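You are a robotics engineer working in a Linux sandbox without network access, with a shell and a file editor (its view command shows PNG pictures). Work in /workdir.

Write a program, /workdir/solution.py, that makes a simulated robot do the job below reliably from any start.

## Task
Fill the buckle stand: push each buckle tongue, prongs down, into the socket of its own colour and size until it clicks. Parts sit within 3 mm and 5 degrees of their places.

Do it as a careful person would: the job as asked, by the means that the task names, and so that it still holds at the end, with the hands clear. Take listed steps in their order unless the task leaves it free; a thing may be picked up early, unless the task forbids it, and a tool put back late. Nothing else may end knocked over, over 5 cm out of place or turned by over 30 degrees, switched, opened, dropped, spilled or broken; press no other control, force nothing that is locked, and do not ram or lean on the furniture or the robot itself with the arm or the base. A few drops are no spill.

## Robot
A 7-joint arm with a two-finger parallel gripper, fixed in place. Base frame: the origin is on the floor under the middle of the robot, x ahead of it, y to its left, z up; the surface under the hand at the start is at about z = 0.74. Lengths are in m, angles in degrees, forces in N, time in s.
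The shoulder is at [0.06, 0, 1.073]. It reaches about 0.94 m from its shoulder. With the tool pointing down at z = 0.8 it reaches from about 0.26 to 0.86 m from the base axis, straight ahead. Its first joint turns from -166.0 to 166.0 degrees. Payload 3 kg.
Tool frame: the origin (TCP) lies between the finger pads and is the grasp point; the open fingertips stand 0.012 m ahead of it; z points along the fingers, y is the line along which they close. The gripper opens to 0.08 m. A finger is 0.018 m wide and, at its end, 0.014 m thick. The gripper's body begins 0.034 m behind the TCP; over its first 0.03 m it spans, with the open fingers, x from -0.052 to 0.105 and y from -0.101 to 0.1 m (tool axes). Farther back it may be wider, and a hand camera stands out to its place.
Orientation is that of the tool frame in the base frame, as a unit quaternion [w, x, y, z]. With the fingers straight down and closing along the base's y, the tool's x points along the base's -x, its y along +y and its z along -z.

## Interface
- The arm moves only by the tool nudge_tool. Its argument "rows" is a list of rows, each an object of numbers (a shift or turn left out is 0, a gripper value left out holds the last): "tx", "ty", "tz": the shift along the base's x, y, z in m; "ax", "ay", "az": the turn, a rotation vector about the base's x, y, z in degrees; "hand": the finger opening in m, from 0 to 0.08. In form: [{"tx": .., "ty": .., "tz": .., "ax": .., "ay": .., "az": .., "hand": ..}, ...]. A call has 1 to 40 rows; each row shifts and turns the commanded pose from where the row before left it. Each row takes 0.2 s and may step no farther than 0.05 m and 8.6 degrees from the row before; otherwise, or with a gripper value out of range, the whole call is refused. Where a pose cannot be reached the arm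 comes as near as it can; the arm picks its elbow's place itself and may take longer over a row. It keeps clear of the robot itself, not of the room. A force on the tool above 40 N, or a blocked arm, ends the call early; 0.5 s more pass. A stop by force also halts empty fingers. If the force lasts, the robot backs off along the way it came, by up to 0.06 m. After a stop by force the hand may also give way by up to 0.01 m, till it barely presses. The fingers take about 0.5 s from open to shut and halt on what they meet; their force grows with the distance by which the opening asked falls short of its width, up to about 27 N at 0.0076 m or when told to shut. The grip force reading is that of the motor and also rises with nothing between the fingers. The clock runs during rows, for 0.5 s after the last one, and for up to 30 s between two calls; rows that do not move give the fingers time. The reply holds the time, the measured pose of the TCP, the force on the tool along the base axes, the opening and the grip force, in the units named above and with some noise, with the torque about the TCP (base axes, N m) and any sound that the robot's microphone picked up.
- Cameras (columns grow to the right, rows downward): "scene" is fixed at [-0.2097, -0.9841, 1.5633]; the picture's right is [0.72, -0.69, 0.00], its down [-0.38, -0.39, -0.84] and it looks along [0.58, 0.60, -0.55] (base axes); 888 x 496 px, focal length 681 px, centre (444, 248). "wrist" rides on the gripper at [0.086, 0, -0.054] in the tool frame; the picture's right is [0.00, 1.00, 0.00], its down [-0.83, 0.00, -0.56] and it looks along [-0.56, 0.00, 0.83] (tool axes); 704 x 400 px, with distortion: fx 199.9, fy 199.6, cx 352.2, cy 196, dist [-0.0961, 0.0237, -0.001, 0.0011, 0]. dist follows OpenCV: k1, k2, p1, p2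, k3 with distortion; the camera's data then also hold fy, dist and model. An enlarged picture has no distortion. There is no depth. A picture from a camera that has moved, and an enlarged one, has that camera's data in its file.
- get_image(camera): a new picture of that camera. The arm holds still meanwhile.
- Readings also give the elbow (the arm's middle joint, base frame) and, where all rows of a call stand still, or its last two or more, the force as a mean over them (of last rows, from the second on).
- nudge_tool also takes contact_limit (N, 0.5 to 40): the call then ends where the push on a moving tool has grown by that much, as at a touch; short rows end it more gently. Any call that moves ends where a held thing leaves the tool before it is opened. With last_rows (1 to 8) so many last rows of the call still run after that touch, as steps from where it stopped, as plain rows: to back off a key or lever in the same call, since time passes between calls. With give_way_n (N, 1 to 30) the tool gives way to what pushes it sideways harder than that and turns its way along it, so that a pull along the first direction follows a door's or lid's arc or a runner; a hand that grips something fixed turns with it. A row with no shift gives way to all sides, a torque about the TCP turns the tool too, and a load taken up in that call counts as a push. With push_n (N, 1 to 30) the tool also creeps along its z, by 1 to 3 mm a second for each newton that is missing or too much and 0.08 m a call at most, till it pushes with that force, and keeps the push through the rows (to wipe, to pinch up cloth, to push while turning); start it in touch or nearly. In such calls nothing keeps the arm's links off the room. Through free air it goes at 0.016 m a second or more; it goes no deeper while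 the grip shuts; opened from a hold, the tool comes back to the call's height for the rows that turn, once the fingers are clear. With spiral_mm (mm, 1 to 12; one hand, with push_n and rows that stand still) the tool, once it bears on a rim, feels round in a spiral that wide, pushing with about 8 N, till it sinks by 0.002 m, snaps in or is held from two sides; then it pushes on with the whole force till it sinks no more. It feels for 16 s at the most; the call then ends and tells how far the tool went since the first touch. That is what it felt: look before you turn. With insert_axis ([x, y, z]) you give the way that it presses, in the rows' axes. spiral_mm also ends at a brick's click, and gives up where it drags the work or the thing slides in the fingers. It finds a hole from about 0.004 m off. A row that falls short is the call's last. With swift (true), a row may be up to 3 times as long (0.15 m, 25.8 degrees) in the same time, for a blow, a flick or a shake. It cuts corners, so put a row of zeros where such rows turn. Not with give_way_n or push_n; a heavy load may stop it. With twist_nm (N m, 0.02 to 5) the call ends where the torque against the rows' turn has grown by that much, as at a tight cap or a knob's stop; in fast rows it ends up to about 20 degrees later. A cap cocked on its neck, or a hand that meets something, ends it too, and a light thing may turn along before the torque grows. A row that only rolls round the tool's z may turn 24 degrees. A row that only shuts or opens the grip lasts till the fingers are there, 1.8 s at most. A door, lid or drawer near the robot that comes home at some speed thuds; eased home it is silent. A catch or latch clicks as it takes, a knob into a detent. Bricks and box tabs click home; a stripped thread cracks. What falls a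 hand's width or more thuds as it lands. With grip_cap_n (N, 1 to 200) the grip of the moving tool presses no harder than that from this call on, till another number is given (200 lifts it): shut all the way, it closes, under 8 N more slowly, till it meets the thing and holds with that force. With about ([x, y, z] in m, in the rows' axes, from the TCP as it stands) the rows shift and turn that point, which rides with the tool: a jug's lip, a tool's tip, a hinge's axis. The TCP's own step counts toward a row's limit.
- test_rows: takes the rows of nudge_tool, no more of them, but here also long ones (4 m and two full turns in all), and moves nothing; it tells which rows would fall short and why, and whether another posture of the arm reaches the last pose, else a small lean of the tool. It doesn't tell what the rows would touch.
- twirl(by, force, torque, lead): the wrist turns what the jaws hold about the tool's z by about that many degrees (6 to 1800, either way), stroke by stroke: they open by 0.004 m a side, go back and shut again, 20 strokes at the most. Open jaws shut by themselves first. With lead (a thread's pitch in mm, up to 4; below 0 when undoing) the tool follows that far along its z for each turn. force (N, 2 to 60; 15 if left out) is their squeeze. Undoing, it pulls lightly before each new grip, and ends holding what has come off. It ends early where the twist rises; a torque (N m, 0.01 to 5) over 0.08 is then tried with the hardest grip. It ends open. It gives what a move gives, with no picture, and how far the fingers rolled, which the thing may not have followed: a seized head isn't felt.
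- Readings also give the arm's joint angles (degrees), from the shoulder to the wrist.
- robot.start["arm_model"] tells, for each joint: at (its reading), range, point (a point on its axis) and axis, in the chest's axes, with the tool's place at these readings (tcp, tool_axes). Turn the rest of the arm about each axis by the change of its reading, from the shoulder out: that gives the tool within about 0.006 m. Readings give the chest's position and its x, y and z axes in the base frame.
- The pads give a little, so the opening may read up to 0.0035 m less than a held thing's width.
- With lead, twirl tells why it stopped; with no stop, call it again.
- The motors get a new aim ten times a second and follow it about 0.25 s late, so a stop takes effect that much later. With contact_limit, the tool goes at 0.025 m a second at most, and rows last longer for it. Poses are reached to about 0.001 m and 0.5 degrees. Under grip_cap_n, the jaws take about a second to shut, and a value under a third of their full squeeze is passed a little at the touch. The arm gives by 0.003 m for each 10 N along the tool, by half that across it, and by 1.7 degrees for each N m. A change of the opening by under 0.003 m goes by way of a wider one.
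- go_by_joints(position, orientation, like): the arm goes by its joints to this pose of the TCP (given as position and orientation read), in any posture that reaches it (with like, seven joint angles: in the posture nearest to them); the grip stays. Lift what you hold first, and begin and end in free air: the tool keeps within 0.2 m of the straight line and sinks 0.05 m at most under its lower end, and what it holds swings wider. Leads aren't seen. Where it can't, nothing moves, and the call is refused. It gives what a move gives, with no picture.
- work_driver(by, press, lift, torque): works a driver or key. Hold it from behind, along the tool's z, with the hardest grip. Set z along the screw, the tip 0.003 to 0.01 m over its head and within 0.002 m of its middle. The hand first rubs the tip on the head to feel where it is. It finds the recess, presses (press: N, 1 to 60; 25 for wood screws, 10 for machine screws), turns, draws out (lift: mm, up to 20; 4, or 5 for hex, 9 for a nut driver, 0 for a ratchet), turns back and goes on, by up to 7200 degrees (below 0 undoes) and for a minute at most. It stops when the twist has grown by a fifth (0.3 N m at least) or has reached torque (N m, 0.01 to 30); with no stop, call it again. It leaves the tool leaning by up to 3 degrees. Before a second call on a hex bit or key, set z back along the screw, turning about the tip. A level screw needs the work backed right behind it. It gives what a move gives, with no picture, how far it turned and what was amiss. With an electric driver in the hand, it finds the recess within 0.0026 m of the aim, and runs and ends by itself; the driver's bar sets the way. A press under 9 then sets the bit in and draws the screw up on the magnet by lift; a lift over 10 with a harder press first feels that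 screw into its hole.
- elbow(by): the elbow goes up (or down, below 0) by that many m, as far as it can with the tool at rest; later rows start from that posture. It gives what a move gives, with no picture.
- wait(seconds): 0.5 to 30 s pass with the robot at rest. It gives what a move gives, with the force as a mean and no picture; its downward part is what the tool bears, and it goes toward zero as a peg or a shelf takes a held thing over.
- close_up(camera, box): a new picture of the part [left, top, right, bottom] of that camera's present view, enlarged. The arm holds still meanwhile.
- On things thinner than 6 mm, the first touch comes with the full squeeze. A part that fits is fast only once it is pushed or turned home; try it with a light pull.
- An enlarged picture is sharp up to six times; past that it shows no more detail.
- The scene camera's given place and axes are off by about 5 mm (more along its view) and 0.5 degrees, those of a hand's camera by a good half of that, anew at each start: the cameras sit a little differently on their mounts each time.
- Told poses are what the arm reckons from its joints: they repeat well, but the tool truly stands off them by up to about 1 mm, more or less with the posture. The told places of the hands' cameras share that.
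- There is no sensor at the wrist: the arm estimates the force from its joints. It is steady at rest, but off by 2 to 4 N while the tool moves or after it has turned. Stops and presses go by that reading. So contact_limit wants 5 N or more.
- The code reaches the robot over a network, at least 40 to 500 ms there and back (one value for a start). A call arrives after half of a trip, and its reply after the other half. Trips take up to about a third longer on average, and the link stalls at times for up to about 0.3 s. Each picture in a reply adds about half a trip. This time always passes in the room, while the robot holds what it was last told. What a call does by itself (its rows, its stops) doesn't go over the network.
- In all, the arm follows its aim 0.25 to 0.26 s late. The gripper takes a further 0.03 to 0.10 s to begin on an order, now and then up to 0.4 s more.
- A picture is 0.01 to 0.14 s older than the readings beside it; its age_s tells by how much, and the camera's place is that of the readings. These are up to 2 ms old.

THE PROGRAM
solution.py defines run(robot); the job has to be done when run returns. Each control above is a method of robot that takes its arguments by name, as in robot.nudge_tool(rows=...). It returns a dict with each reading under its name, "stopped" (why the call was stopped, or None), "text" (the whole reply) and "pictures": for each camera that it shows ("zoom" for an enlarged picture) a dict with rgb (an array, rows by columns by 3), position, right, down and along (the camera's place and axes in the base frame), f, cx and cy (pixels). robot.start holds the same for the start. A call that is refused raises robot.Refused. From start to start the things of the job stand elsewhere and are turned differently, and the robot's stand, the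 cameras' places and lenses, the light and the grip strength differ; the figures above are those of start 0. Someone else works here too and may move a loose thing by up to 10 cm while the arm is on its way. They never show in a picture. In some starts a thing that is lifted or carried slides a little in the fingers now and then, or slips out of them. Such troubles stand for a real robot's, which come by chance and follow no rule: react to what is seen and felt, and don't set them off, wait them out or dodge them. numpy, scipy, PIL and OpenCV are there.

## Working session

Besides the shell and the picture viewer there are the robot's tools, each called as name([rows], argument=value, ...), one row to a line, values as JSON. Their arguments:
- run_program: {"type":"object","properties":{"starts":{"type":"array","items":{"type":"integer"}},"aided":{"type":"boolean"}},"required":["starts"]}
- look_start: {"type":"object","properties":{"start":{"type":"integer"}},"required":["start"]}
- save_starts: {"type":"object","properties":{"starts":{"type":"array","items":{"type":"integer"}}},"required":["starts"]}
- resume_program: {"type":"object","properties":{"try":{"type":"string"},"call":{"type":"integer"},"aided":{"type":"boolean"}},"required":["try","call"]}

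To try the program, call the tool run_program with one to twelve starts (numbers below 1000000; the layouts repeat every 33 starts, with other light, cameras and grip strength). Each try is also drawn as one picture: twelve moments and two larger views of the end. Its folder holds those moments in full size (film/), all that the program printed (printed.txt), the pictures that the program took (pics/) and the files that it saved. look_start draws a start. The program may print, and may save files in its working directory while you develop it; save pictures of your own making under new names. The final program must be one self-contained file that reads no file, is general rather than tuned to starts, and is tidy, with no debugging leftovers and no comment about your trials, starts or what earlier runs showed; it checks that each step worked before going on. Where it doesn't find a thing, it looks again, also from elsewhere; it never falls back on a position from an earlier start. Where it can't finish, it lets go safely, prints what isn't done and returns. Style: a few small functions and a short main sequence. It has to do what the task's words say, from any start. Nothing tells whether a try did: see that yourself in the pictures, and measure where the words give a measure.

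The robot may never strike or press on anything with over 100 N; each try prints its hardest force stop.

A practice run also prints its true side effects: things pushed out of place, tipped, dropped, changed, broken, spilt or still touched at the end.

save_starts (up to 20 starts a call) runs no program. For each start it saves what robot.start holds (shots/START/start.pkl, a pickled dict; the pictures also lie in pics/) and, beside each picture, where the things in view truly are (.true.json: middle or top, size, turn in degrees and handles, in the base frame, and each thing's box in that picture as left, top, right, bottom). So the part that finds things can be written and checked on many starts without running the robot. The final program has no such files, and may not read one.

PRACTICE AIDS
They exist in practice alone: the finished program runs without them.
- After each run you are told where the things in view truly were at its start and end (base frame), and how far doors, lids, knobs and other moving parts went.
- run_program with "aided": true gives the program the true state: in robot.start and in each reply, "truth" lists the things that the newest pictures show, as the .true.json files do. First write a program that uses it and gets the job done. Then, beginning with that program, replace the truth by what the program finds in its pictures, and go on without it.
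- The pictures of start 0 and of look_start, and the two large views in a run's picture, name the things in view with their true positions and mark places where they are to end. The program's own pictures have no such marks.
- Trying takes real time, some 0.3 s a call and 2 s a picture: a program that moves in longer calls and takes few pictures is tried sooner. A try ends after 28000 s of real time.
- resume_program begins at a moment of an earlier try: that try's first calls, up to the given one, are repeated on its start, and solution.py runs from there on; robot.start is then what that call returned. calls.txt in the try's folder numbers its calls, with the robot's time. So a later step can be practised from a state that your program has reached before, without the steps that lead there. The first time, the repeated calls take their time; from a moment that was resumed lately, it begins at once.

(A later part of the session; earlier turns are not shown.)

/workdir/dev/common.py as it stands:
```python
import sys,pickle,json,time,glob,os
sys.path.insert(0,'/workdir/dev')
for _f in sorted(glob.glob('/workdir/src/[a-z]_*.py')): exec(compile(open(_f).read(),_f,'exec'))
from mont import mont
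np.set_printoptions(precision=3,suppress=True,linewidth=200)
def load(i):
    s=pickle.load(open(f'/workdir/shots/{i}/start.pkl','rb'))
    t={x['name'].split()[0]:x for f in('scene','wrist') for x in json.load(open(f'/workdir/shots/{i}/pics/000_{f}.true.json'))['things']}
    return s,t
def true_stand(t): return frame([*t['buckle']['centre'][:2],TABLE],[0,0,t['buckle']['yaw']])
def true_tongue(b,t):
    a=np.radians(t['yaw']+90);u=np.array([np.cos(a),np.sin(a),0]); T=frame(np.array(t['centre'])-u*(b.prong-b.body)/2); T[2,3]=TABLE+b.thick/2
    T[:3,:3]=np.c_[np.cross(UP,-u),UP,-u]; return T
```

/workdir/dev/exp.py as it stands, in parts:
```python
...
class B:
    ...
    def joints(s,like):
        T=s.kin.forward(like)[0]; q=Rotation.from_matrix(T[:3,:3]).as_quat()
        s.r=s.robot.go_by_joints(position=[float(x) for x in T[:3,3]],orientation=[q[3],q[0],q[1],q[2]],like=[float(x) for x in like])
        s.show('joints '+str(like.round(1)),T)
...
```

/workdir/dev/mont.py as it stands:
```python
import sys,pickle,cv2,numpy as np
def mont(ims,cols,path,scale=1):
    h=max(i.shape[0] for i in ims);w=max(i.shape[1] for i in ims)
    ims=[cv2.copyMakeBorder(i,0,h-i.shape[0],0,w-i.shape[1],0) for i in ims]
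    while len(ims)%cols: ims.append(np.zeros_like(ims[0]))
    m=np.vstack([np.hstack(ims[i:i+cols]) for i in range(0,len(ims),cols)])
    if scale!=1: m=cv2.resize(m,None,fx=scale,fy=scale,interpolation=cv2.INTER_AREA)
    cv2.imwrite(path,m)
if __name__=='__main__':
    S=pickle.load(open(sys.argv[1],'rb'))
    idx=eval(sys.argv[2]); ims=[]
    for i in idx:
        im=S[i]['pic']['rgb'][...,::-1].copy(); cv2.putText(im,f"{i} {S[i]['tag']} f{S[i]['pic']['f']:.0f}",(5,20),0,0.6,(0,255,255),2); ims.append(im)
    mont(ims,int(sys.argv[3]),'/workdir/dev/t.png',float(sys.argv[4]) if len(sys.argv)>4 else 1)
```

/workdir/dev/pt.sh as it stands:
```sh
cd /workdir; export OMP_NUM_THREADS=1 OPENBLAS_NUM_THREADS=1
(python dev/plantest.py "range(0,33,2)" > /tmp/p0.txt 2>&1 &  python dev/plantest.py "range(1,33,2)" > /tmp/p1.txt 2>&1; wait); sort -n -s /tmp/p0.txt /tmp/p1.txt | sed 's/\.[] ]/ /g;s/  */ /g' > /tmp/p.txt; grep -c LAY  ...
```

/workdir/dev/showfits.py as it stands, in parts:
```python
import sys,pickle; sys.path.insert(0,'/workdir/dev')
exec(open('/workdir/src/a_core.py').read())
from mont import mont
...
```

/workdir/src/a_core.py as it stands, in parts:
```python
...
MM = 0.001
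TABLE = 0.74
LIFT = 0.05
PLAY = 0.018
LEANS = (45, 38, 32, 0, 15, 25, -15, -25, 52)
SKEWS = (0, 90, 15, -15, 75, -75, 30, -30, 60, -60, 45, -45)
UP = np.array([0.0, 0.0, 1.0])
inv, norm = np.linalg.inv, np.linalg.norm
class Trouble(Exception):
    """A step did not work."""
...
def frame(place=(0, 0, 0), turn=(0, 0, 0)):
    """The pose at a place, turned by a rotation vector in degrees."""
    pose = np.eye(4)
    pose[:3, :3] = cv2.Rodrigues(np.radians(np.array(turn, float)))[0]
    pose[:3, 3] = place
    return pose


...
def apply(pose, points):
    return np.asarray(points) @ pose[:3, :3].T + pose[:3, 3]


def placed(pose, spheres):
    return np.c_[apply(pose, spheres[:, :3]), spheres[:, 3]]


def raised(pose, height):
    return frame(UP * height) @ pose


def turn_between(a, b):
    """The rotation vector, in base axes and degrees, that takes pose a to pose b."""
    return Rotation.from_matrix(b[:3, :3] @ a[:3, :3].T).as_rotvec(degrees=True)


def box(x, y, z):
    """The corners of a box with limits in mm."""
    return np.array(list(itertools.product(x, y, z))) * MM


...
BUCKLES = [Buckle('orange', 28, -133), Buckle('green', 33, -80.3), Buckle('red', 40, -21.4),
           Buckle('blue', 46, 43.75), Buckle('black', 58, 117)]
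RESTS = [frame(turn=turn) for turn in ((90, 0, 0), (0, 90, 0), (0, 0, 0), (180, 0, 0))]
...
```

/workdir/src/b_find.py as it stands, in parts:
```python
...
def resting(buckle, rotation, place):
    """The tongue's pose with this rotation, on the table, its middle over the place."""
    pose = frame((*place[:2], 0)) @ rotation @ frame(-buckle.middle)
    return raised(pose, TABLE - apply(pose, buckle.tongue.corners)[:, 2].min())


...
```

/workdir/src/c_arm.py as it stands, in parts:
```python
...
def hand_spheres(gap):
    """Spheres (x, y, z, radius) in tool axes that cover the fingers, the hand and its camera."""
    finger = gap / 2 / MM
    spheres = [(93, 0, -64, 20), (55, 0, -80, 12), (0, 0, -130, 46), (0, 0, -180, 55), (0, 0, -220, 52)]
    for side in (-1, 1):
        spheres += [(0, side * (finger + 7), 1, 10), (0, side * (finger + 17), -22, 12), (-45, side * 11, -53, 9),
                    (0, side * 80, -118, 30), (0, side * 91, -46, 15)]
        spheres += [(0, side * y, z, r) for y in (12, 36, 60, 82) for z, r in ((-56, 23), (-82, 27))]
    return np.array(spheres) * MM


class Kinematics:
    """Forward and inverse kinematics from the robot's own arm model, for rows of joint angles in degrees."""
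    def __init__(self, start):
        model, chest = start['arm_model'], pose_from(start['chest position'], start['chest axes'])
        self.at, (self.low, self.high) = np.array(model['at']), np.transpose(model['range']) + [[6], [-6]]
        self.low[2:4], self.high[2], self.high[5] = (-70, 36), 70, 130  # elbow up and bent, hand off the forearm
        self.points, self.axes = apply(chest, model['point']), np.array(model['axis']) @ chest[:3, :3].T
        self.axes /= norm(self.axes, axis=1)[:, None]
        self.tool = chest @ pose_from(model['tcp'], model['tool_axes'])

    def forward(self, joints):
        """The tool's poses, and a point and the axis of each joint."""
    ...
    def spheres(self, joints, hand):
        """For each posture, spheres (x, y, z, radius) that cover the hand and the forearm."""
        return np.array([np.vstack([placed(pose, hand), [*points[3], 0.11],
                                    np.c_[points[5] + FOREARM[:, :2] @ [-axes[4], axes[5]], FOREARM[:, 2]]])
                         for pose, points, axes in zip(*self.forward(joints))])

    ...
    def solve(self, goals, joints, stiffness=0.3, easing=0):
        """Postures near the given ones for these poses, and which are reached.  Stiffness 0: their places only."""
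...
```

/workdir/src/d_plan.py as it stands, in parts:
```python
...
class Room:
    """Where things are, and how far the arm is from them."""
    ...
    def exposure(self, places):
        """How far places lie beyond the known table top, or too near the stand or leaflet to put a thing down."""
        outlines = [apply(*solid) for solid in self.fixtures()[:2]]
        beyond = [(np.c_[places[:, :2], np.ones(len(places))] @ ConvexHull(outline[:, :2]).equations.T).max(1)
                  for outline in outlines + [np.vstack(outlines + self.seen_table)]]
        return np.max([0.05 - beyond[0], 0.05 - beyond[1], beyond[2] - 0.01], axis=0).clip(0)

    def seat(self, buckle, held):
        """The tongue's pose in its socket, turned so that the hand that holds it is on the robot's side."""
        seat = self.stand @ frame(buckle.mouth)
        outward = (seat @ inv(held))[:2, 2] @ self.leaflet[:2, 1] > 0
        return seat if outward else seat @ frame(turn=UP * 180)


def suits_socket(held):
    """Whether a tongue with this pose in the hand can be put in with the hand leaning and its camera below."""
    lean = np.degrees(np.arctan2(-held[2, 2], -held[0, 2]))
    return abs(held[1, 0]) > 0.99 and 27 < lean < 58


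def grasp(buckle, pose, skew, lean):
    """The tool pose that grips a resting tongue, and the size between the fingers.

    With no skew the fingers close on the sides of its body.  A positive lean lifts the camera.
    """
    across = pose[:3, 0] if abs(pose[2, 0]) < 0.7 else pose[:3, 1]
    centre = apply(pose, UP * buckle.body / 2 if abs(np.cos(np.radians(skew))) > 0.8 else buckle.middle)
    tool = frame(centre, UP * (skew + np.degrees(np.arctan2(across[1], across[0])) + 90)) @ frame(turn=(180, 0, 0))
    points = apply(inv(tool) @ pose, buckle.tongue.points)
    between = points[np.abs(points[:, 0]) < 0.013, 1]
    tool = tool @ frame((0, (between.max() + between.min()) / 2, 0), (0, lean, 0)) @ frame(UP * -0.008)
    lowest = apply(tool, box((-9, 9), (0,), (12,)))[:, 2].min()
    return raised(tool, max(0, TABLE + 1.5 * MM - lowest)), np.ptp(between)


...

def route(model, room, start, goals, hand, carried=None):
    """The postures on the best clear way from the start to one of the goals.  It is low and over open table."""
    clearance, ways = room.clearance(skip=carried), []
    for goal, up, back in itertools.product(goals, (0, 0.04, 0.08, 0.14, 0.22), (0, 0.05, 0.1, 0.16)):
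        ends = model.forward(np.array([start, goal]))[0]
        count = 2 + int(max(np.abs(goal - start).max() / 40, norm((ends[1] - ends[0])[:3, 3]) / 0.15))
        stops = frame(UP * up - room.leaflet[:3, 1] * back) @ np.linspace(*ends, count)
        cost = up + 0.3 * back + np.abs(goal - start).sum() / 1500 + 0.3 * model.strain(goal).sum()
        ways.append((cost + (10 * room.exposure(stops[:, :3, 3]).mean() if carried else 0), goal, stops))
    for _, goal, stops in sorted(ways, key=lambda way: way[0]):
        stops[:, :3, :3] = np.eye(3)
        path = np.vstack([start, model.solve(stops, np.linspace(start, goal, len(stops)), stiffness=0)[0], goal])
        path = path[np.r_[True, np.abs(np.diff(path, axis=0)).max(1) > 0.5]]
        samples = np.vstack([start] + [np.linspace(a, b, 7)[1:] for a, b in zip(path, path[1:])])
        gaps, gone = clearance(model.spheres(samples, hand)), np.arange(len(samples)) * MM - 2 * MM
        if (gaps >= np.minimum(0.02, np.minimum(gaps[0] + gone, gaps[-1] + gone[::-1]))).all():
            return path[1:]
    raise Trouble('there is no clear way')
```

```bash
cd /workdir; python - <<'EOF'
s=open('/workdir/src/d_plan.py').read()
a=s.index('def grasp('); b=s.index('def route(')
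s=s[:a]+'''def grasp(buckle, pose, skew, lean, shift=0):
    """The tool pose that grips a resting tongue, and the opening to come with.

    With no skew the fingers close on the sides of its body.  A positive lean lifts the camera.
    With a shift one finger comes down farther off, and the other draws the tongue toward it.
    """
    across = pose[:3, 0] if abs(pose[2, 0]) < 0.7 else pose[:3, 1]
    centre = apply(pose, UP * buckle.body / 2 if abs(np.cos(np.radians(skew))) > 0.8 else buckle.middle)
    tool = frame(centre, UP * (skew + np.degrees(np.arctan2(across[1], across[0])) + 90)) @ frame(turn=(180, 0, 0))
    points = apply(inv(tool) @ pose, buckle.tongue.points)
    between = points[np.abs(points[:, 0]) < 0.013, 1]
    tool = tool @ frame((0, (between.max() + between.min()) / 2 + shift, 0), (0, lean, 0)) @ frame(UP * -0.008)
    lowest = apply(tool, box((-9, 9), (0,), (12,)))[:, 2].min()
    return raised(tool, max(0, TABLE + 1.5 * MM - lowest)), np.ptp(between) + 2 * abs(shift) + PLAY


def descent(tool, opening):
    """The hand's spheres as it comes straight down to a tool pose."""
    return np.vstack([placed(raised(tool, up), hand_spheres(opening)) for up in (0, LIFT / 2, LIFT)])


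def approaches(model, clearance, tool, opening):
    """The postures above a tool pose from which the hand can come straight down to it."""
    if opening > 0.088 or clearance(descent(tool, opening)) < 0.002:
        return []
    return [joints for joints in model.postures(tool, raised(tool, LIFT))
            if clearance(model.spheres(model.solve(tool, joints[None])[0], hand_spheres(opening))) >= 0.002]


def socket_approaches(model, room, buckle, held):
    """The postures before the socket from which the held tongue can be put in."""
    if not suits_socket(held):
        return []
    tool = room.seat(buckle, held) @ inv(held)
    hover = raised(tool, buckle.prong + 0.015)
    ways = (model.postures(tool, hover, frame(tool[:3, 2] * (-back, -back, 0)) @ hover) for back in (0.09, 0.04, 0))
    return next(filter(None, ways), [])


def plan_lay_down(model, room, buckle, held, opening):
    """A tool pose, and the postures above it, that lays the held tongue where it can be gripped for its socket."""
    clearance, roomy = room.clearance(buckle), room.clearance(buckle, sunk=0.1)
    spots = apply(room.leaflet, box(range(-420, 421, 30), range(-280, -99, 20), (0,)))
    spots = [spot for spot in spots[room.exposure(spots) == 0]
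             if all(norm(spot - apply(pose, b.middle)) > 0.085 for b, pose in room.loose.items() if b is not buckle)]
    here, heading = room.loose[buckle][:3, 3], turn_between(np.eye(4), room.leaflet)[2]
    spots.sort(key=lambda spot: 0.3 * norm(spot - here) + abs(norm(spot[:2]) - 0.62))
    for spot, turn in itertools.product(spots[:60], (0, 30, -30, 60, -60, 90, -90)):
        flat = resting(buckle, frame(turn=UP * (heading + turn)) @ RESTS[0], spot)
        tool = min((flat @ frame(turn=UP * flip) @ inv(held) for flip in (0, 180)), key=lambda tool: tool[2, 2])
        ways = [(tool, opening), grasp(buckle, flat, 0, 45), grasp(buckle, flat, 0, 50)]
        if all(roomy(descent(*way)) > 0.018 for way in ways) and all(approaches(model, clearance, *way) for way in ways):
            return tool, approaches(model, clearance, tool, opening)
    return None


def plan_pick(model, room, buckle):
    """The tool pose, opening and postures to pick the tongue up: for its socket, or else to lay it down better."""
    pose, clearance, roomy = room.loose[buckle], room.clearance(buckle), room.clearance(buckle, sunk=0.1)
    ways = []
    for skew, side, lean, shift in itertools.product(SKEWS, (0, 180), LEANS, (0, 0.008, -0.008)):
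        tool, opening = grasp(buckle, pose, skew + side, lean, shift)
        cost = (SKEWS.index(skew) + 0.1 * LEANS.index(lean) + 4 * bool(shift)
                + 1000 * max(0, 0.013 - roomy(descent(tool, opening))))
        ways.append((cost - 6 * suits_socket(inv(tool) @ pose), tool, opening))
    for _, tool, opening in sorted(ways, key=lambda way: way[0]):
        postures, held = approaches(model, clearance, tool, opening), inv(tool) @ pose
        if postures and (socket_approaches(model, room, buckle, held) if suits_socket(held)
                         else plan_lay_down(model, room, buckle, held, opening)):
            return tool, opening, postures
    raise Trouble('the hand cannot get at the tongue')


'''+s[b:]
open('/workdir/src/d_plan.py','w').write(s)
s=open('/workdir/src/a_core.py').read()
s=s.replace("LEANS = (45, 38, 32, 0, 15, 25, -15, -25, 52)","LEANS = (45, 50, 38, 32, 0, 15, 25, -15, -25)")
open('/workdir/src/a_core.py','w').write(s)
s=open('/workdir/src/c_arm.py').read()
s=s.replace("finger = gap / 2 / MM","finger = min(gap, 0.08) / 2 / MM")
s=s.replace("(0, side * 80, -118, 30), (0, side * 91, -46, 15)]","(0, side * 76, -112, 27), (0, side * 89, -47, 13)]")
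s=s.replace("[(0, side * y, z, r) for y in (12, 36, 60, 82) for z, r in ((-56, 23), (-82, 27))]","[(0, side * min(y, 102 - r), z, r) for y in (12, 36, 58, 79) for z, r in ((-56, 23), (-82, 27))]")
s=s.replace("(-70, 36), 70, 130","(-80, 36), 80, 130")
open('/workdir/src/c_arm.py','w').write(s)
EOF
cat > dev/plantest.py <<'EOF'
exec(open('/workdir/dev/common.py').read())
res=pickle.load(open('dev/leaflets.pkl','rb'))
def desc(path,k,q):
    P=k.forward(path)[0][:,:3,3]; return f"n{len(path)} h{P[:,2].max()-TABLE:.2f} dq{np.abs(path[-1]-q).max():.0f}"
for i in eval(sys.argv[1]):
    s,t=load(i); k=Kinematics(s); room=Room(true_stand(t),res[i]); q=np.array(s['joint angles'])
    for b in BUCKLES: room.loose[b]=true_tongue(b,t[b.colour]); room.seen_table.append(apply(room.loose[b],b.tongue.corners))
    for b in BUCKLES:
        out=[];t0=time.time()
        try:
            for rep in range(3):
                tool,op,post=plan_pick(k,room,b); held=inv(tool)@room.loose[b]
                path=route(k,room,q,post,hand_spheres(.08)); out.append(f"pick sk{np.degrees(np.arccos(min(1,abs(held[1,0])))):.0f} op{op*1000:.0f} cl{room.clearance(b,.1)(descent(tool,op))*1000:.0f} {np.degrees(np.arcsin(tool[2,0])):.0f} {desc(path,k,q)} q{path[-1].round()}"); q=path[-1]
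                hand=np.vstack([hand_spheres(op),[*apply(held,b.middle),0.035]])
                post=socket_approaches(k,room,b,held)
                if post: break
                lay=plan_lay_down(k,room,b,held,op)
                path=route(k,room,q,lay[1],hand,b); out.append(f"LAY {norm((lay[0]-tool)[:3,3]):.2f} {desc(path,k,q)}"); q=path[-1]; room.loose[b]=lay[0]@held
            path=route(k,room,q,post,hand,b); out.append(f"ins({len(post)}) {desc(path,k,q)} q{path[-1].round()}"); q=path[-1]
        except Trouble as e: out.append('FAIL '+str(e))
        del room.loose[b]; room.filled.append(b)
        print(i,b.colour,'%.1fs'%(time.time()-t0),' | '.join(out),flush=True)
EOF
time bash dev/pt.sh; grep -E "LAY|^4 |^28 " /tmp/p.txt | cut -c1-210
```

```text
18
1
30 red 2.0s FAIL the hand cannot get at the tongue
1 orange 1.9s pick sk90 op65 cl23 45 n5 h0.25 dq166 q[ 15 71 -11 56 -43 18 -110 | LAY 0.23 n4 h0.11 dq72 | pick sk0 op46 cl34 45 n5 h0.07 dq192 q[ 6 37 -2 110 77 44 47 | ins(5) n5 h0.12 dq170 q[ 33 33 -11 110 1
2 red 1.9s pick sk75 op79 cl50 45 n8 h0.13 dq236 q[-98 73 8 47 45 57 79 | LAY 0.22 n4 h0.11 dq47 | pick sk0 op58 cl70 45 n2 h0.07 dq62 q[-91 33 -7 119 95 38 43 | ins(2) n7 h0.14 dq188 q[ -42 12 -25 140 135 21 -
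3 blue 1.1s pick sk90 op71 cl48 45 n7 h0.18 dq171 q[ 26 46 -4 93 -49 61 -48 | LAY 0.04 n1 h0.07 dq31 | pick sk0 op64 cl43 45 n3 h0.07 dq81 q[ 20 32 -2 120 -99 31 -41 | ins(2) n8 h0.14 dq231 q[ 19 17 -22 131 131
4 orange 0.4s pick sk0 op46 cl106 45 n3 h0.23 dq73 q[-61 31 -5 120 63 56 35 | ins(3) n4 h0.12 dq158 q[ 97 51 -73 148 149 24 -91 
4 green 0.4s pick sk0 op51 cl106 45 n8 h0.12 dq284 q[ 68 13 -34 155 -135 30 -6 | ins(2) n8 h0.13 dq286 q[ 90 43 -76 151 150 26 -106 
4 red 0.4s pick sk0 op58 cl39 45 n6 h0.13 dq154 q[-39 36 -4 113 98 32 47 | ins(2) n7 h0.14 dq180 q[ 76 24 -78 150 153 23 -132 
4 blue 0.4s pick sk0 op64 cl85 45 n3 h0.11 dq83 q[ 91 61 -49 128 69 -4 -163 | ins(2) n5 h0.14 dq83 q[ 26 5 -43 147 153 18 -157 
4 black 0.4s pick sk0 op76 cl96 45 n5 h0.13 dq166 q[ -2 7 -11 162 151 36 9 | ins(2) n4 h0.15 dq157 q[ -13 4 -14 146 135 18 -148 
6 blue 1.2s pick sk0 op64 cl26 38 n5 h0.22 dq113 q[ 49 59 -3 65 -7 93 -14 | LAY 0.07 n1 h0.07 dq24 | pick sk0 op64 cl26 45 n4 h0.07 dq138 q[ 53 27 -7 128 126 27 32 | ins(5) n6 h0.14 dq153 q[ 23 27 -9 116 95 29 
11 red 1.6s pick sk90 op72 cl57 45 n6 h0.13 dq145 q[22 64 -3 64 64 46 76 | LAY 0.25 n4 h0.11 dq42 | pick sk0 op58 cl73 45 n3 h0.07 dq99 q[ 33 26 -12 131 134 27 30 | ins(4) n5 h0.18 dq111 q[126 48 -58 123 137 6 
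11 blue 1.1s pick sk90 op71 cl36 38 n6 h0.14 dq159 q[ 84 68 -10 51 -22 84 -50 | LAY 0.12 n4 h0.11 dq43 | pick sk0 op64 cl87 45 n3 h0.07 dq93 q[ 61 30 11 124 -125 27 -36 | ins(3) n4 h0.14 dq160 q[ 73 19 -25 127 
12 blue 1.1s pick sk90 op71 cl13 0 n8 h0.18 dq232 q[ 74 72 -25 46 26 66 98 | LAY 0.21 n4 h0.15 dq70 | pick sk0 op64 cl52 45 n7 h0.07 dq178 q[ 31 32 31 127 -140 29 -42 | ins(2) n6 h0.18 dq134 q[ -39 49 69 135 -1
17 red 1.9s pick sk15 op63 cl24 15 n6 h0.13 dq126 q[ -24 62 -12 67 7 38 -161 | LAY 0.23 n4 h0.11 dq67 | pick sk0 op58 cl46 45 n6 h0.07 dq224 q[-52 33 21 122 82 28 42 | ins(5) n6 h0.18 dq156 q[ 20 35 -30 110 129
17 blue 1.4s pick sk90 op71 cl47 45 n6 h0.14 dq150 q[ 33 66 -32 70 -21 49 -77 | LAY 0.21 n2 h0.07 dq56 | pick sk0 op64 cl67 45 n5 h0.07 dq188 q[ 17 26 -12 131 135 27 30 | ins(5) n4 h0.14 dq145 q[ 9 33 -25 110 1
18 red 2.3s pick sk15 op63 cl8 32 n6 h0.17 dq150 q[ -3 70 16 60 -29 21 -166 | LAY 0.31 n5 h0.15 dq94 | pick sk0 op58 cl32 45 n1 h0.07 dq26 q[ -64 67 58 124 -136 11 -124 | ins(6) n7 h0.14 dq244 q[ 4 25 18 119 10
21 red 1.5s pick sk15 op63 cl14 15 n7 h0.17 dq161 q[ -54 67 29 64 -32 42 -180 | LAY 0.26 n4 h0.15 dq63 | pick sk0 op58 cl104 45 n6 h0.07 dq212 q[-73 31 27 126 91 24 36 | ins(5) n5 h0.14 dq176 q[ -37 21 15 125 1
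24 blue 1.4s pick sk0 op64 cl28 0 n6 h0.18 dq156 q[ 47 57 23 74 -24 54 -168 | LAY 0.17 n4 h0.11 dq46 | pick sk0 op64 cl78 45 n3 h0.07 dq114 q[ 49 29 17 126 -134 26 -35 | ins(6) n7 h0.14 dq257 q[ 66 28 -25 118 1
26 red 1.2s pick sk0 op58 cl23 15 n6 h0.13 dq131 q[-36 58 -0 65 -1 72 -2 | LAY 0.15 n4 h0.11 dq48 | pick sk0 op58 cl44 45 n4 h0.07 dq126 q[-38 27 -4 128 111 32 35 | ins(6) n7 h0.14 dq170 q[ -15 15 -10 135 106 2
27 orange 1.9s pick sk90 op65 cl17 38 n4 h0.23 dq146 q[ -46 61 4 78 -25 3 -159 | LAY 0.39 n5 h0.11 dq119 | pick sk0 op46 cl49 45 n3 h0.07 dq103 q[ -50 33 32 127 -141 29 -42 | ins(7) n9 h0.16 dq245 q[ -32 37 6 1
27 blue 1.2s pick sk90 op71 cl30 45 n4 h0.12 dq150 q[ 29 62 -34 82 -29 22 -89 | LAY 0.23 n4 h0.15 dq37 | pick sk0 op64 cl45 45 n5 h0.07 dq186 q[ 30 35 -36 126 146 26 44 | ins(5) n4 h0.14 dq158 q[ 16 35 -28 109 
28 orange 0.4s pick sk0 op46 cl96 45 n5 h0.28 dq64 q[ 1 17 -10 145 66 53 22 | ins(3) n6 h0.12 dq220 q[ 100 10 -39 146 -137 19 -199 
28 green 0.4s pick sk0 op51 cl31 45 n5 h0.11 dq182 q[ 84 12 -6 155 -117 36 -16 | ins(3) n5 h0.13 dq182 q[ 74 5 -19 149 -147 20 -198 
28 red 0.9s pick sk0 op74 cl12 38 n7 h0.13 dq164 q[ 10 27 -0 126 -131 14 -34 | ins(2) n6 h0.18 dq135 q[ -56 65 80 164 -153 58 101 
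28 blue 0.4s pick sk0 op64 cl79 45 n4 h0.12 dq136 q[ 78 26 4 131 -91 41 -35 | ins(1) n6 h0.18 dq149 q[ -70 69 80 162 -142 48 81 
28 black 1.2s pick sk0 op76 cl21 45 n4 h0.12 dq132 q[ 24 22 27 139 -10 67 9 | LAY 0.38 n5 h0.11 dq49 | pick sk0 op76 cl106 45 n3 h0.07 dq109 q[ -3 36 2 112 49 61 37 | ins(1) n7 h0.15 dq187 q[ -81 66 80 158 -138
30 blue 1.0s pick sk0 op64 cl23 45 n6 h0.21 dq127 q[-29 65 -4 54 -3 105 -9 | LAY 0.04 n3 h0.11 dq20 | pick sk0 op64 cl34 45 n4 h0.07 dq143 q[ -64 37 32 120 -139 26 -48 | ins(2) n9 h0.18 dq278 q[ -7 21 -43 133 1
32 red 1.4s pick sk15 op63 cl14 45 n7 h0.13 dq174 q[ -5 69 6 65 -40 1 -148 | LAY 0.31 n7 h0.11 dq184 | pick sk0 op58 cl29 45 n1 h0.07 dq18 q[ -7 26 5 130 109 30 32 | ins(3) n5 h0.14 dq167 q[ 35 20 -16 127 125 2
real	0m51.058s
user	1m36.665s
sys	0m0.323s
```

```bash
cd /workdir && ls -la . src dev runs && cat src/a_core.py
```

```text
.:
total 56
drwxr-xr-x  8 agent agent  4096 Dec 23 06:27 .
drwxr-xr-x 22 root  root   4096 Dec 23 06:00 ..
drwxr-xr-x  2 agent agent  4096 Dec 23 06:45 dev
drwxr-xr-x  2 agent agent  4096 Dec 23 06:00 pics
drwxr-xr-x  8 agent agent  4096 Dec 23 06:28 runs
drwxr-xr-x 35 agent agent  4096 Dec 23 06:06 shots
-rw-r--r--  1 agent agent 21240 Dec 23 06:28 solution.py
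drwxr-xr-x  2 agent agent  4096 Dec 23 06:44 src
drwxr-xr-x  3 agent agent  4096 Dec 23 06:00 start0

dev:
total 11868
drwxr-xr-x 2 agent agent    4096 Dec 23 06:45 .
drwxr-xr-x 8 agent agent    4096 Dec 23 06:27 ..
-rw-r--r-- 1 agent agent    2872 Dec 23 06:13 base.py
-rw-r--r-- 1 agent agent     788 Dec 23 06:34 common.py
-rw-r--r-- 1 agent agent    4868 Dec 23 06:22 eng.py
-rw-r--r-- 1 agent agent    6359 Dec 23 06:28 exp.py
-rw-r--r-- 1 agent agent    2936 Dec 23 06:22 fit_stand.py
-rw-r--r-- 1 agent agent    3846 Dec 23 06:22 fit_tongue.py
-rw-r--r-- 1 agent agent    1246 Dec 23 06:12 handgeo.py
-rw-r--r-- 1 agent agent    1657 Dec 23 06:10 kin.py
-rw-r--r-- 1 agent agent    1677 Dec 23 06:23 leaf.py
-rw-r--r-- 1 agent agent    5468 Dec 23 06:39 leaflets.pkl
-rw-r--r-- 1 agent agent     822 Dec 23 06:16 mont.py
-rw-r--r-- 1 agent agent    1554 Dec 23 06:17 ortho.py
-rw-r--r-- 1 agent agent    1632 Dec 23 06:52 plantest.py
-rw-r--r-- 1 agent agent    1116 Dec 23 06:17 plotlay.py
-rw-r--r-- 1 agent agent     355 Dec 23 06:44 pt.sh
-rw-r--r-- 1 agent agent    1342 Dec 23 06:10 reach.py
-rw-r--r-- 1 agent agent     804 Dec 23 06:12 reach2.py
-rw-r--r-- 1 agent agent    1026 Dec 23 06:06 sheet.py
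-rw-r--r-- 1 agent agent 3345236 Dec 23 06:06 sheet0.png
-rw-r--r-- 1 agent agent 3360393 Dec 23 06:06 sheet1.png
-rw-r--r-- 1 agent agent 2428988 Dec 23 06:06 sheet2.png
-rw-r--r-- 1 agent agent    1118 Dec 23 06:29 showfits.py
-rw-r--r-- 1 agent agent   82366 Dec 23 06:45 t.png
-rw-r--r-- 1 agent agent    1110 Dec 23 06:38 t1.py
-rw-r--r-- 1 agent agent 2805770 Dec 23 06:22 t2.png
-rw-r--r-- 1 agent agent    1524 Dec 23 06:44 t2.py
-rw-r--r-- 1 agent agent    1197 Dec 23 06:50 t3.py
-rw-r--r-- 1 agent agent     656 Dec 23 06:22 tongue_x.npy

runs:
total 32
drwxr-xr-x 8 agent agent 4096 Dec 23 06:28 .
drwxr-xr-x 8 agent agent 4096 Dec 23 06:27 ..
drwxr-xr-x 3 agent agent 4096 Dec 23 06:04 002_start1
drwxr-xr-x 4 agent agent 4096 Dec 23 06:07 004_start1
drwxr-xr-x 4 agent agent 4096 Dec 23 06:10 005_start1
drwxr-xr-x 4 agent agent 4096 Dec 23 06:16 006_start4
drwxr-xr-x 4 agent agent 4096 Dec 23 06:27 007_start1
drwxr-xr-x 4 agent agent 4096 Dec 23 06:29 008_start1

src:
total 52
drwxr-xr-x 2 agent agent  4096 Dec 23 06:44 .
drwxr-xr-x 8 agent agent  4096 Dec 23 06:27 ..
-rw-r--r-- 1 agent agent 14131 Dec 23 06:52 a_core.py
-rw-r--r-- 1 agent agent  4299 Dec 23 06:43 b_find.py
-rw-r--r-- 1 agent agent  4887 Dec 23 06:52 c_arm.py
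-rw-r--r-- 1 agent agent  8231 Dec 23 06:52 d_plan.py
"""Fill the buckle stand.

The tongues lie flat and have to go in prongs down.  Each is gripped across its body with the
hand leaning 45 degrees, so that a quarter turn sets it upright with the hand leaning clear of the
stand.  Tongue and socket are then measured in the same hand-camera pictures, by fitting their
outlines, and the tongue is pushed home.  Poses are 4 x 4 matrices; lengths are in metres.
"""
import itertools

import cv2
import numpy as np
from scipy.ndimage import gaussian_filter1d, map_coordinates
from scipy.optimize import least_squares
from scipy.spatial import ConvexHull
from scipy.spatial.transform import Rotation

MM = 0.001
TABLE = 0.74
LIFT = 0.05
PLAY = 0.018
LEANS = (45, 50, 38, 32, 0, 15, 25, -15, -25)
SKEWS = (0, 90, 15, -15, 75, -75, 30, -30, 60, -60, 45, -45)
UP = np.array([0.0, 0.0, 1.0])
inv, norm = np.linalg.inv, np.linalg.norm


class Trouble(Exception):
    """A step did not work."""


# ---------------------------------------------------------------- geometry

def frame(place=(0, 0, 0), turn=(0, 0, 0)):
    """The pose at a place, turned by a rotation vector in degrees."""
    pose = np.eye(4)
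    pose[:3, :3] = cv2.Rodrigues(np.radians(np.array(turn, float)))[0]
    pose[:3, 3] = place
    return pose


def pose_from(place, axes):
    pose = frame(place)
    pose[:3, :3] = Rotation.from_matrix(np.transpose(axes)).as_matrix()
    return pose


def apply(pose, points):
    return np.asarray(points) @ pose[:3, :3].T + pose[:3, 3]


def placed(pose, spheres):
    return np.c_[apply(pose, spheres[:, :3]), spheres[:, 3]]


def raised(pose, height):
    return frame(UP * height) @ pose


def turn_between(a, b):
    """The rotation vector, in base axes and degrees, that takes pose a to pose b."""
    return Rotation.from_matrix(b[:3, :3] @ a[:3, :3].T).as_rotvec(degrees=True)


def box(x, y, z):
    """The corners of a box with limits in mm."""
    return np.array(list(itertools.product(x, y, z))) * MM


def slab(outline, half):
    """The corners of a plate with an (x, z) outline and a half thickness in mm."""
    return np.array([(x, y, z) for x, z in outline for y in (-half, half)]) * MM


class Shape:
    """Convex solids (colour, corners), with points along the edges of the traced ones."""

    def __init__(self, traced, plain=(), spacing=MM):
        self.solids = list(traced) + list(plain)
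        self.corners = np.vstack([corners for _, corners in self.solids])
        hulls = [ConvexHull(corners) for _, corners in self.solids]
        self.faces = [np.unique(hull.equations.round(7), axis=0) for hull in hulls]
        rows = []
        for index, hull in enumerate(hulls[:len(traced)]):
            for face, slot in np.ndindex(hull.neighbors.shape):
                other = hull.neighbors[face, slot]
                one, two = hull.equations[[face, other], :3]
                if other > face and one @ two < 0.9999:
                    a, b = hull.points[np.delete(hull.simplices[face], slot)]
                    count = int(norm(b - a) / spacing)
                    rows += [[index, *(a + (b - a) * (k + 0.5) / count), *(b - a), *one, *two]
                             for k in range(count)]
        rows = np.array(rows)
        self.owner = rows[:, 0].astype(int)
        self.points, self.along, self.one, self.two = np.split(rows[:, 1:], 4, axis=1)
        self.colours = np.array([colour for colour, _ in self.solids])[self.owner]

    def outline(self, eye):
        """The edge points where a colour ends as seen from the eye, and their outward directions."""
        rays = self.points - eye
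        one, two = (-(rays * n).sum(1) / norm(rays, axis=1) for n in (self.one, self.two))
        # A face seen at a glancing angle mirrors its surroundings and so counts as not seen.
        ids = np.flatnonzero((np.maximum(one, two) > 0.33) & (np.minimum(one, two) < 0.25))
        front = np.where((one > two)[ids, None], self.one[ids], self.two[ids])
        back = (self.one + self.two)[ids] - front
        back -= front * (back * front).sum(1)[:, None]
        out = np.cross(rays[ids], self.along[ids])
        out *= (np.sign((out * back).sum(1)) / norm(out, axis=1))[:, None]
        rays, seen = rays[ids] + out * 0.6 * MM, np.ones(len(ids), bool)
        for index, faces in enumerate(self.faces):
            slope = rays @ faces[:, :3].T + 1e-12
            hit = -(faces[:, :3] @ eye + faces[:, 3]) / slope
            enter = np.where(slope < 0, hit, -np.inf).max(1)
            crossed = (enter < np.where(slope > 0, hit, np.inf).min(1)) & (self.owner[ids] != index)
            seen &= ~(crossed & ((enter < 1.002) | (self.colours[ids] == self.solids[index][0])))
        return ids[seen], out[seen]


# ---------------------------------------------------------------- the parts

class Buckle:
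    """One buckle size.  Tongue axes: x across, y through, z from the shoulder away from the prongs."""

    def __init__(self, colour, width, slot):
        k, h = (width - 40) / 18, width / 2
        self.colour, self.width = colour, width * MM
        half, body, prong, barb = 6.25 + 0.93 * k, 24.2 + 2.4 * k, 30 + 8.4 * k, 12.95 + 3.5 * k
        rim, wall = 73.5 + 9 * k, 6.65 + 0.95 * k
        self.thick, self.body, self.prong = (13.5 + 2 * k) * MM, body * MM, prong * MM
        self.mouth, self.middle = np.array([slot, 0, rim]) * MM, UP * (body - prong) / 2 * MM
        guide = [(2.56 + 0.8 * k, 1), (2.56 + 0.8 * k, -23.15 - 6.6 * k), (1.17 + 0.4 * k, -25.85 - 7.2 * k)]
        stem = [(h - 2.72, 1), (h - 5.6, 1), (h - 5.26, -barb - 1), (h - 2.72, -barb - 1)]
        head = [(h - 5.26, -barb), (h - 0.46, -14.25 - 3.9 * k), (h - 0.58, -19.55 - 5.35 * k),
                (h - 3.38, -26 - 7.3 * k), (h - 5.95, -prong), (h - 8.95 - 1.3 * k, -prong),
                (h - 8.2 - 1.1 * k, -17.85 - 4.7 * k)]
        side = [box((h - 3.9, h), (-half, half), (0, body)), slab(stem, 3.95 + 0.8 * k), slab(head, 3.95 + 0.8 * k)]
        solids = [box((-h, h), (-half, half), (0, 6.1)), box((-h, h), (-half, half), (body - 4.2, body)),
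                  box((2 - h, h - 2), (-5.7, 5.7), (11.35 + 1.2 * k, 15.6 + k)),
                  slab(guide + [(-x, z) for x, z in guide], 4.2 + k)] + side + [s * (-1, 1, 1) for s in side]
        self.tongue = Shape([(colour, s) for s in solids], spacing=0.8 * MM)
        across, through, waist = (slot - h, slot + h), (-wall, wall), h - 4 - 0.6 * k
        self.socket = [(colour, box(across, through, (rim - barb - 0.5, rim))),
                       (colour, box(across, through, (38.9, 42.3)))]
        self.waist = (colour, box((slot - waist, slot + waist), through, (24, rim - barb)))

    def column(self, filled):
        """The corners of a box around the socket, and around its tongue once that is in."""
        half, top = self.width / 2 / MM, (self.mouth[2] + self.body * filled) / MM
        return box((-half, half), (-8, 8), (0, top)) + self.mouth * (1, 0, 0)


BUCKLES = [Buckle('orange', 28, -133), Buckle('green', 33, -80.3), Buckle('red', 40, -21.4),
           Buckle('blue', 46, 43.75), Buckle('black', 58, 117)]
RESTS = [frame(turn=turn) for turn in ((90, 0, 0), (0, 90, 0), (0, 0, 0), (180, 0, 0))]
BASE = box((-164.7, 164.7), (-39.3, 39.3), (0, 24.3))
LEAFLET = np.array([(x, y, z) for y, z in ((0, 2), (147, 265), (193, 0)) for x in (-210, 210)]) * MM
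WALL = box((-2000, 2000), (195, 500), (-700, 1500))
TABLE_TOP = box((-2000, 2000), (-2000, 2000), (-100, 0))
ICONS = [('orange', -50.5, 212), ('green', 50.5, 212), ('red', 151.5, 212), ('blue', -151.5, 79),
         ('orange', -15, 265), ('green', 86, 265), ('red', 187, 265), ('blue', -116, 133)]


def stand_shape(filled=()):
    seated = [(b.colour, box((-b.width / 2 / MM, b.width / 2 / MM), (-7, 7), (0, b.body / MM)) + b.mouth)
              for b in filled]
    return Shape([('black', BASE)] + [s for b in BUCKLES for s in b.socket],
                 [b.waist for b in BUCKLES] + seated, spacing=1.5 * MM)


# ---------------------------------------------------------------- pictures

TINTS = {'orange': (1, 0, -1), 'green': (-0.6, 1, -0.4), 'red': (1, -0.8, -0.2), 'blue': (-0.8, -0.2, 1)}
HUES = {'orange': (22, 10, 0.5), 'green': (126, 25, 0.3), 'red': (1, 11, 0.45), 'blue': (222, 15, 0.4)}


class View:
    """A picture without distortion, white-balanced, with its camera's pose."""

    def __init__(self, picture, correction=np.eye(4)):
        self.picture = picture
        self.pose = pose_from(picture['position'], [picture[axis] for axis in ('right', 'down', 'along')]) @ correction
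        self.focal, self.centre = picture['f'], np.array([picture['cx'], picture['cy']])
        rgb = cv2.GaussianBlur(picture['rgb'].astype('f4'), (0, 0), 0.8)
        some = rgb[::4, ::4].reshape(-1, 3)
        paleness = 2 * some.min(1) - some.max(1)
        self.rgb = rgb * (0.6 / np.median(some[paleness >= np.percentile(paleness, 60)], axis=0).clip(1))
        self.light = self.rgb.mean(2)
        self.size = np.array(self.light.shape[::-1])
        self.maps = {}

    def strength(self, colour):
        """A map that is high on things of this colour, whatever their shading."""
        if colour not in self.maps:
            self.maps[colour] = (0.5 * (self.rgb @ np.float32(TINTS[colour])) / (self.light + 0.12)
                                 if colour in TINTS else -0.35 * np.log(self.light + 0.06))
        return self.maps[colour]

    def mask(self, colour):
        """1 on the pixels of this colour, else 0."""
        hue, saturation, value = cv2.split(cv2.cvtColor(np.float32(self.rgb), cv2.COLOR_RGB2HSV))
        if colour not in HUES:
            return np.uint8((value < 0.24) & (saturation * value < 0.045))
        middle, spread, least = HUES[colour]
        return np.uint8((np.abs((hue - middle + 180) % 360 - 180) < spread) & (saturation > least)
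                        & (saturation * value > 0.045))

    def patches(self, colour, height, hidden=()):
        """The place at this height, and the area, of each patch of a colour outside the hidden solids."""
        mask = cv2.morphologyEx(self.mask(colour), cv2.MORPH_CLOSE, np.ones((3, 3)))
        for corners in hidden:
            cv2.fillConvexPoly(mask, cv2.convexHull(np.int32(self.project(np.eye(4), corners))), 0)
        stats, centres = (part[1:] for part in cv2.connectedComponentsWithStats(mask)[2:])
        rays = np.c_[(centres + 0.5 - self.centre) / self.focal, np.ones(len(centres))] @ self.pose[:3, :3].T
        depths = (height - self.pose[2, 3]) / np.minimum(rays[:, 2], -1e-3)
        return zip(self.pose[:3, 3] + rays * depths[:, None], stats[:, 4] * (depths / self.focal) ** 2)

    def sample(self, image, pose, points):
        return map_coordinates(image, self.project(pose, points).T[::-1] - 0.5, order=1, mode='nearest')

    def pixels(self, place, length):
        """How many pixels a length at this place takes up."""
        return max(3, length * self.focal / norm(place - self.pose[:3, 3]))

    def project(self, pose, points):
        seen = apply(inv(self.pose) @ pose, points)
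        return seen[:, :2] / seen[:, 2:].clip(0.01) * self.focal + self.centre

    def edges(self, shape, pose, reach):
        """For the outline's points: ids, pixels, normals, and the offset and weight of the edge found."""
        ids, out = shape.outline((inv(pose) @ self.pose)[:3, 3])
        pixels = self.project(pose, shape.points[ids])
        inside = ((pixels > 3) & (pixels < self.size - 3)).all(1)
        ids, out, pixels = ids[inside], out[inside], pixels[inside]
        normals = (self.project(pose, shape.points[ids] + shape.along[ids] * 0.001) - pixels)[:, ::-1] * (1, -1)
        outward = self.project(pose, shape.points[ids] + out * 0.1 * MM) - pixels
        normals *= (np.sign((normals * outward).sum(1)) / norm(normals, axis=1).clip(1e-9))[:, None]
        steps = np.arange(-reach - 2, reach + 2.1, 0.5)
        probes = pixels[:, None] + steps[:, None] * normals[:, None] - 0.5
        profile = np.zeros(probes.shape[:2])
        for colour in set(shape.colours[ids]):
            own = shape.colours[ids] == colour
            profile[own] = map_coordinates(self.strength(colour), [probes[own, :, 1], probes[own, :, 0]],
                                           order=1, mode='nearest')
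        fall = -2 * gaussian_filter1d(profile, 1.5, axis=1, order=1)
        before, here, after = fall[:, :-2], fall[:, 1:-1], fall[:, 2:]
        merit = ((here >= before) & (here > after)) * here.clip(0, 0.08) * np.exp(-0.5 * (steps[1:-1] / reach) ** 2)
        best = np.arange(len(ids)), merit.argmax(1)
        bend = np.minimum(before - 2 * here + after, -1e-9)[best]
        offsets = steps[1:-1][best[1]] + 0.25 * ((before - after)[best] / bend).clip(-1, 1)
        weights = ((here[best] - 0.01) / 0.04).clip(0, 1) * (merit[best] > 0)
        return ids, pixels, normals, offsets, weights


def fit(view, shape, pose, free, reach=12):
    """Move the pose until the shape's outline lies on the picture's edges.

    free gives, per own axis of the shape, how far it may plausibly shift (mm) and turn (degrees);
    reach is the first search range in pixels.  Returns the pose and the share of the outline matched.
    """
    units, moved = np.array(free) * [MM, MM, MM, 1, 1, 1], np.zeros(6)
    nudges = [frame(step[:3], step[3:]) for step in np.diag(units) * 1e-3]
    for span in np.repeat(np.geomspace(reach, 2.5, 4), 3):
        ids, pixels, normals, offsets, weights = view.edges(shape, pose, span)
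        if weights.sum() < 15:
            return pose, 0.0
        slopes = np.array([((view.project(pose @ nudge, shape.points[ids]) - pixels) * normals).sum(1) * 1e3
                           for nudge in nudges] + [np.full(len(ids), 0.5)]).T
        trust = weights / (1 + (offsets / (0.3 * span)) ** 2) / span ** 2
        step = np.linalg.solve(slopes.T @ (slopes * trust[:, None]) + np.eye(7),
                               slopes.T @ (trust * offsets) - np.r_[moved, 0])[:6]
        moved += step
        pose = pose @ frame((step * units)[:3], (step * units)[3:])
    return pose, float(np.mean((weights > 0.2) & (np.abs(offsets) < 1.5)))
```

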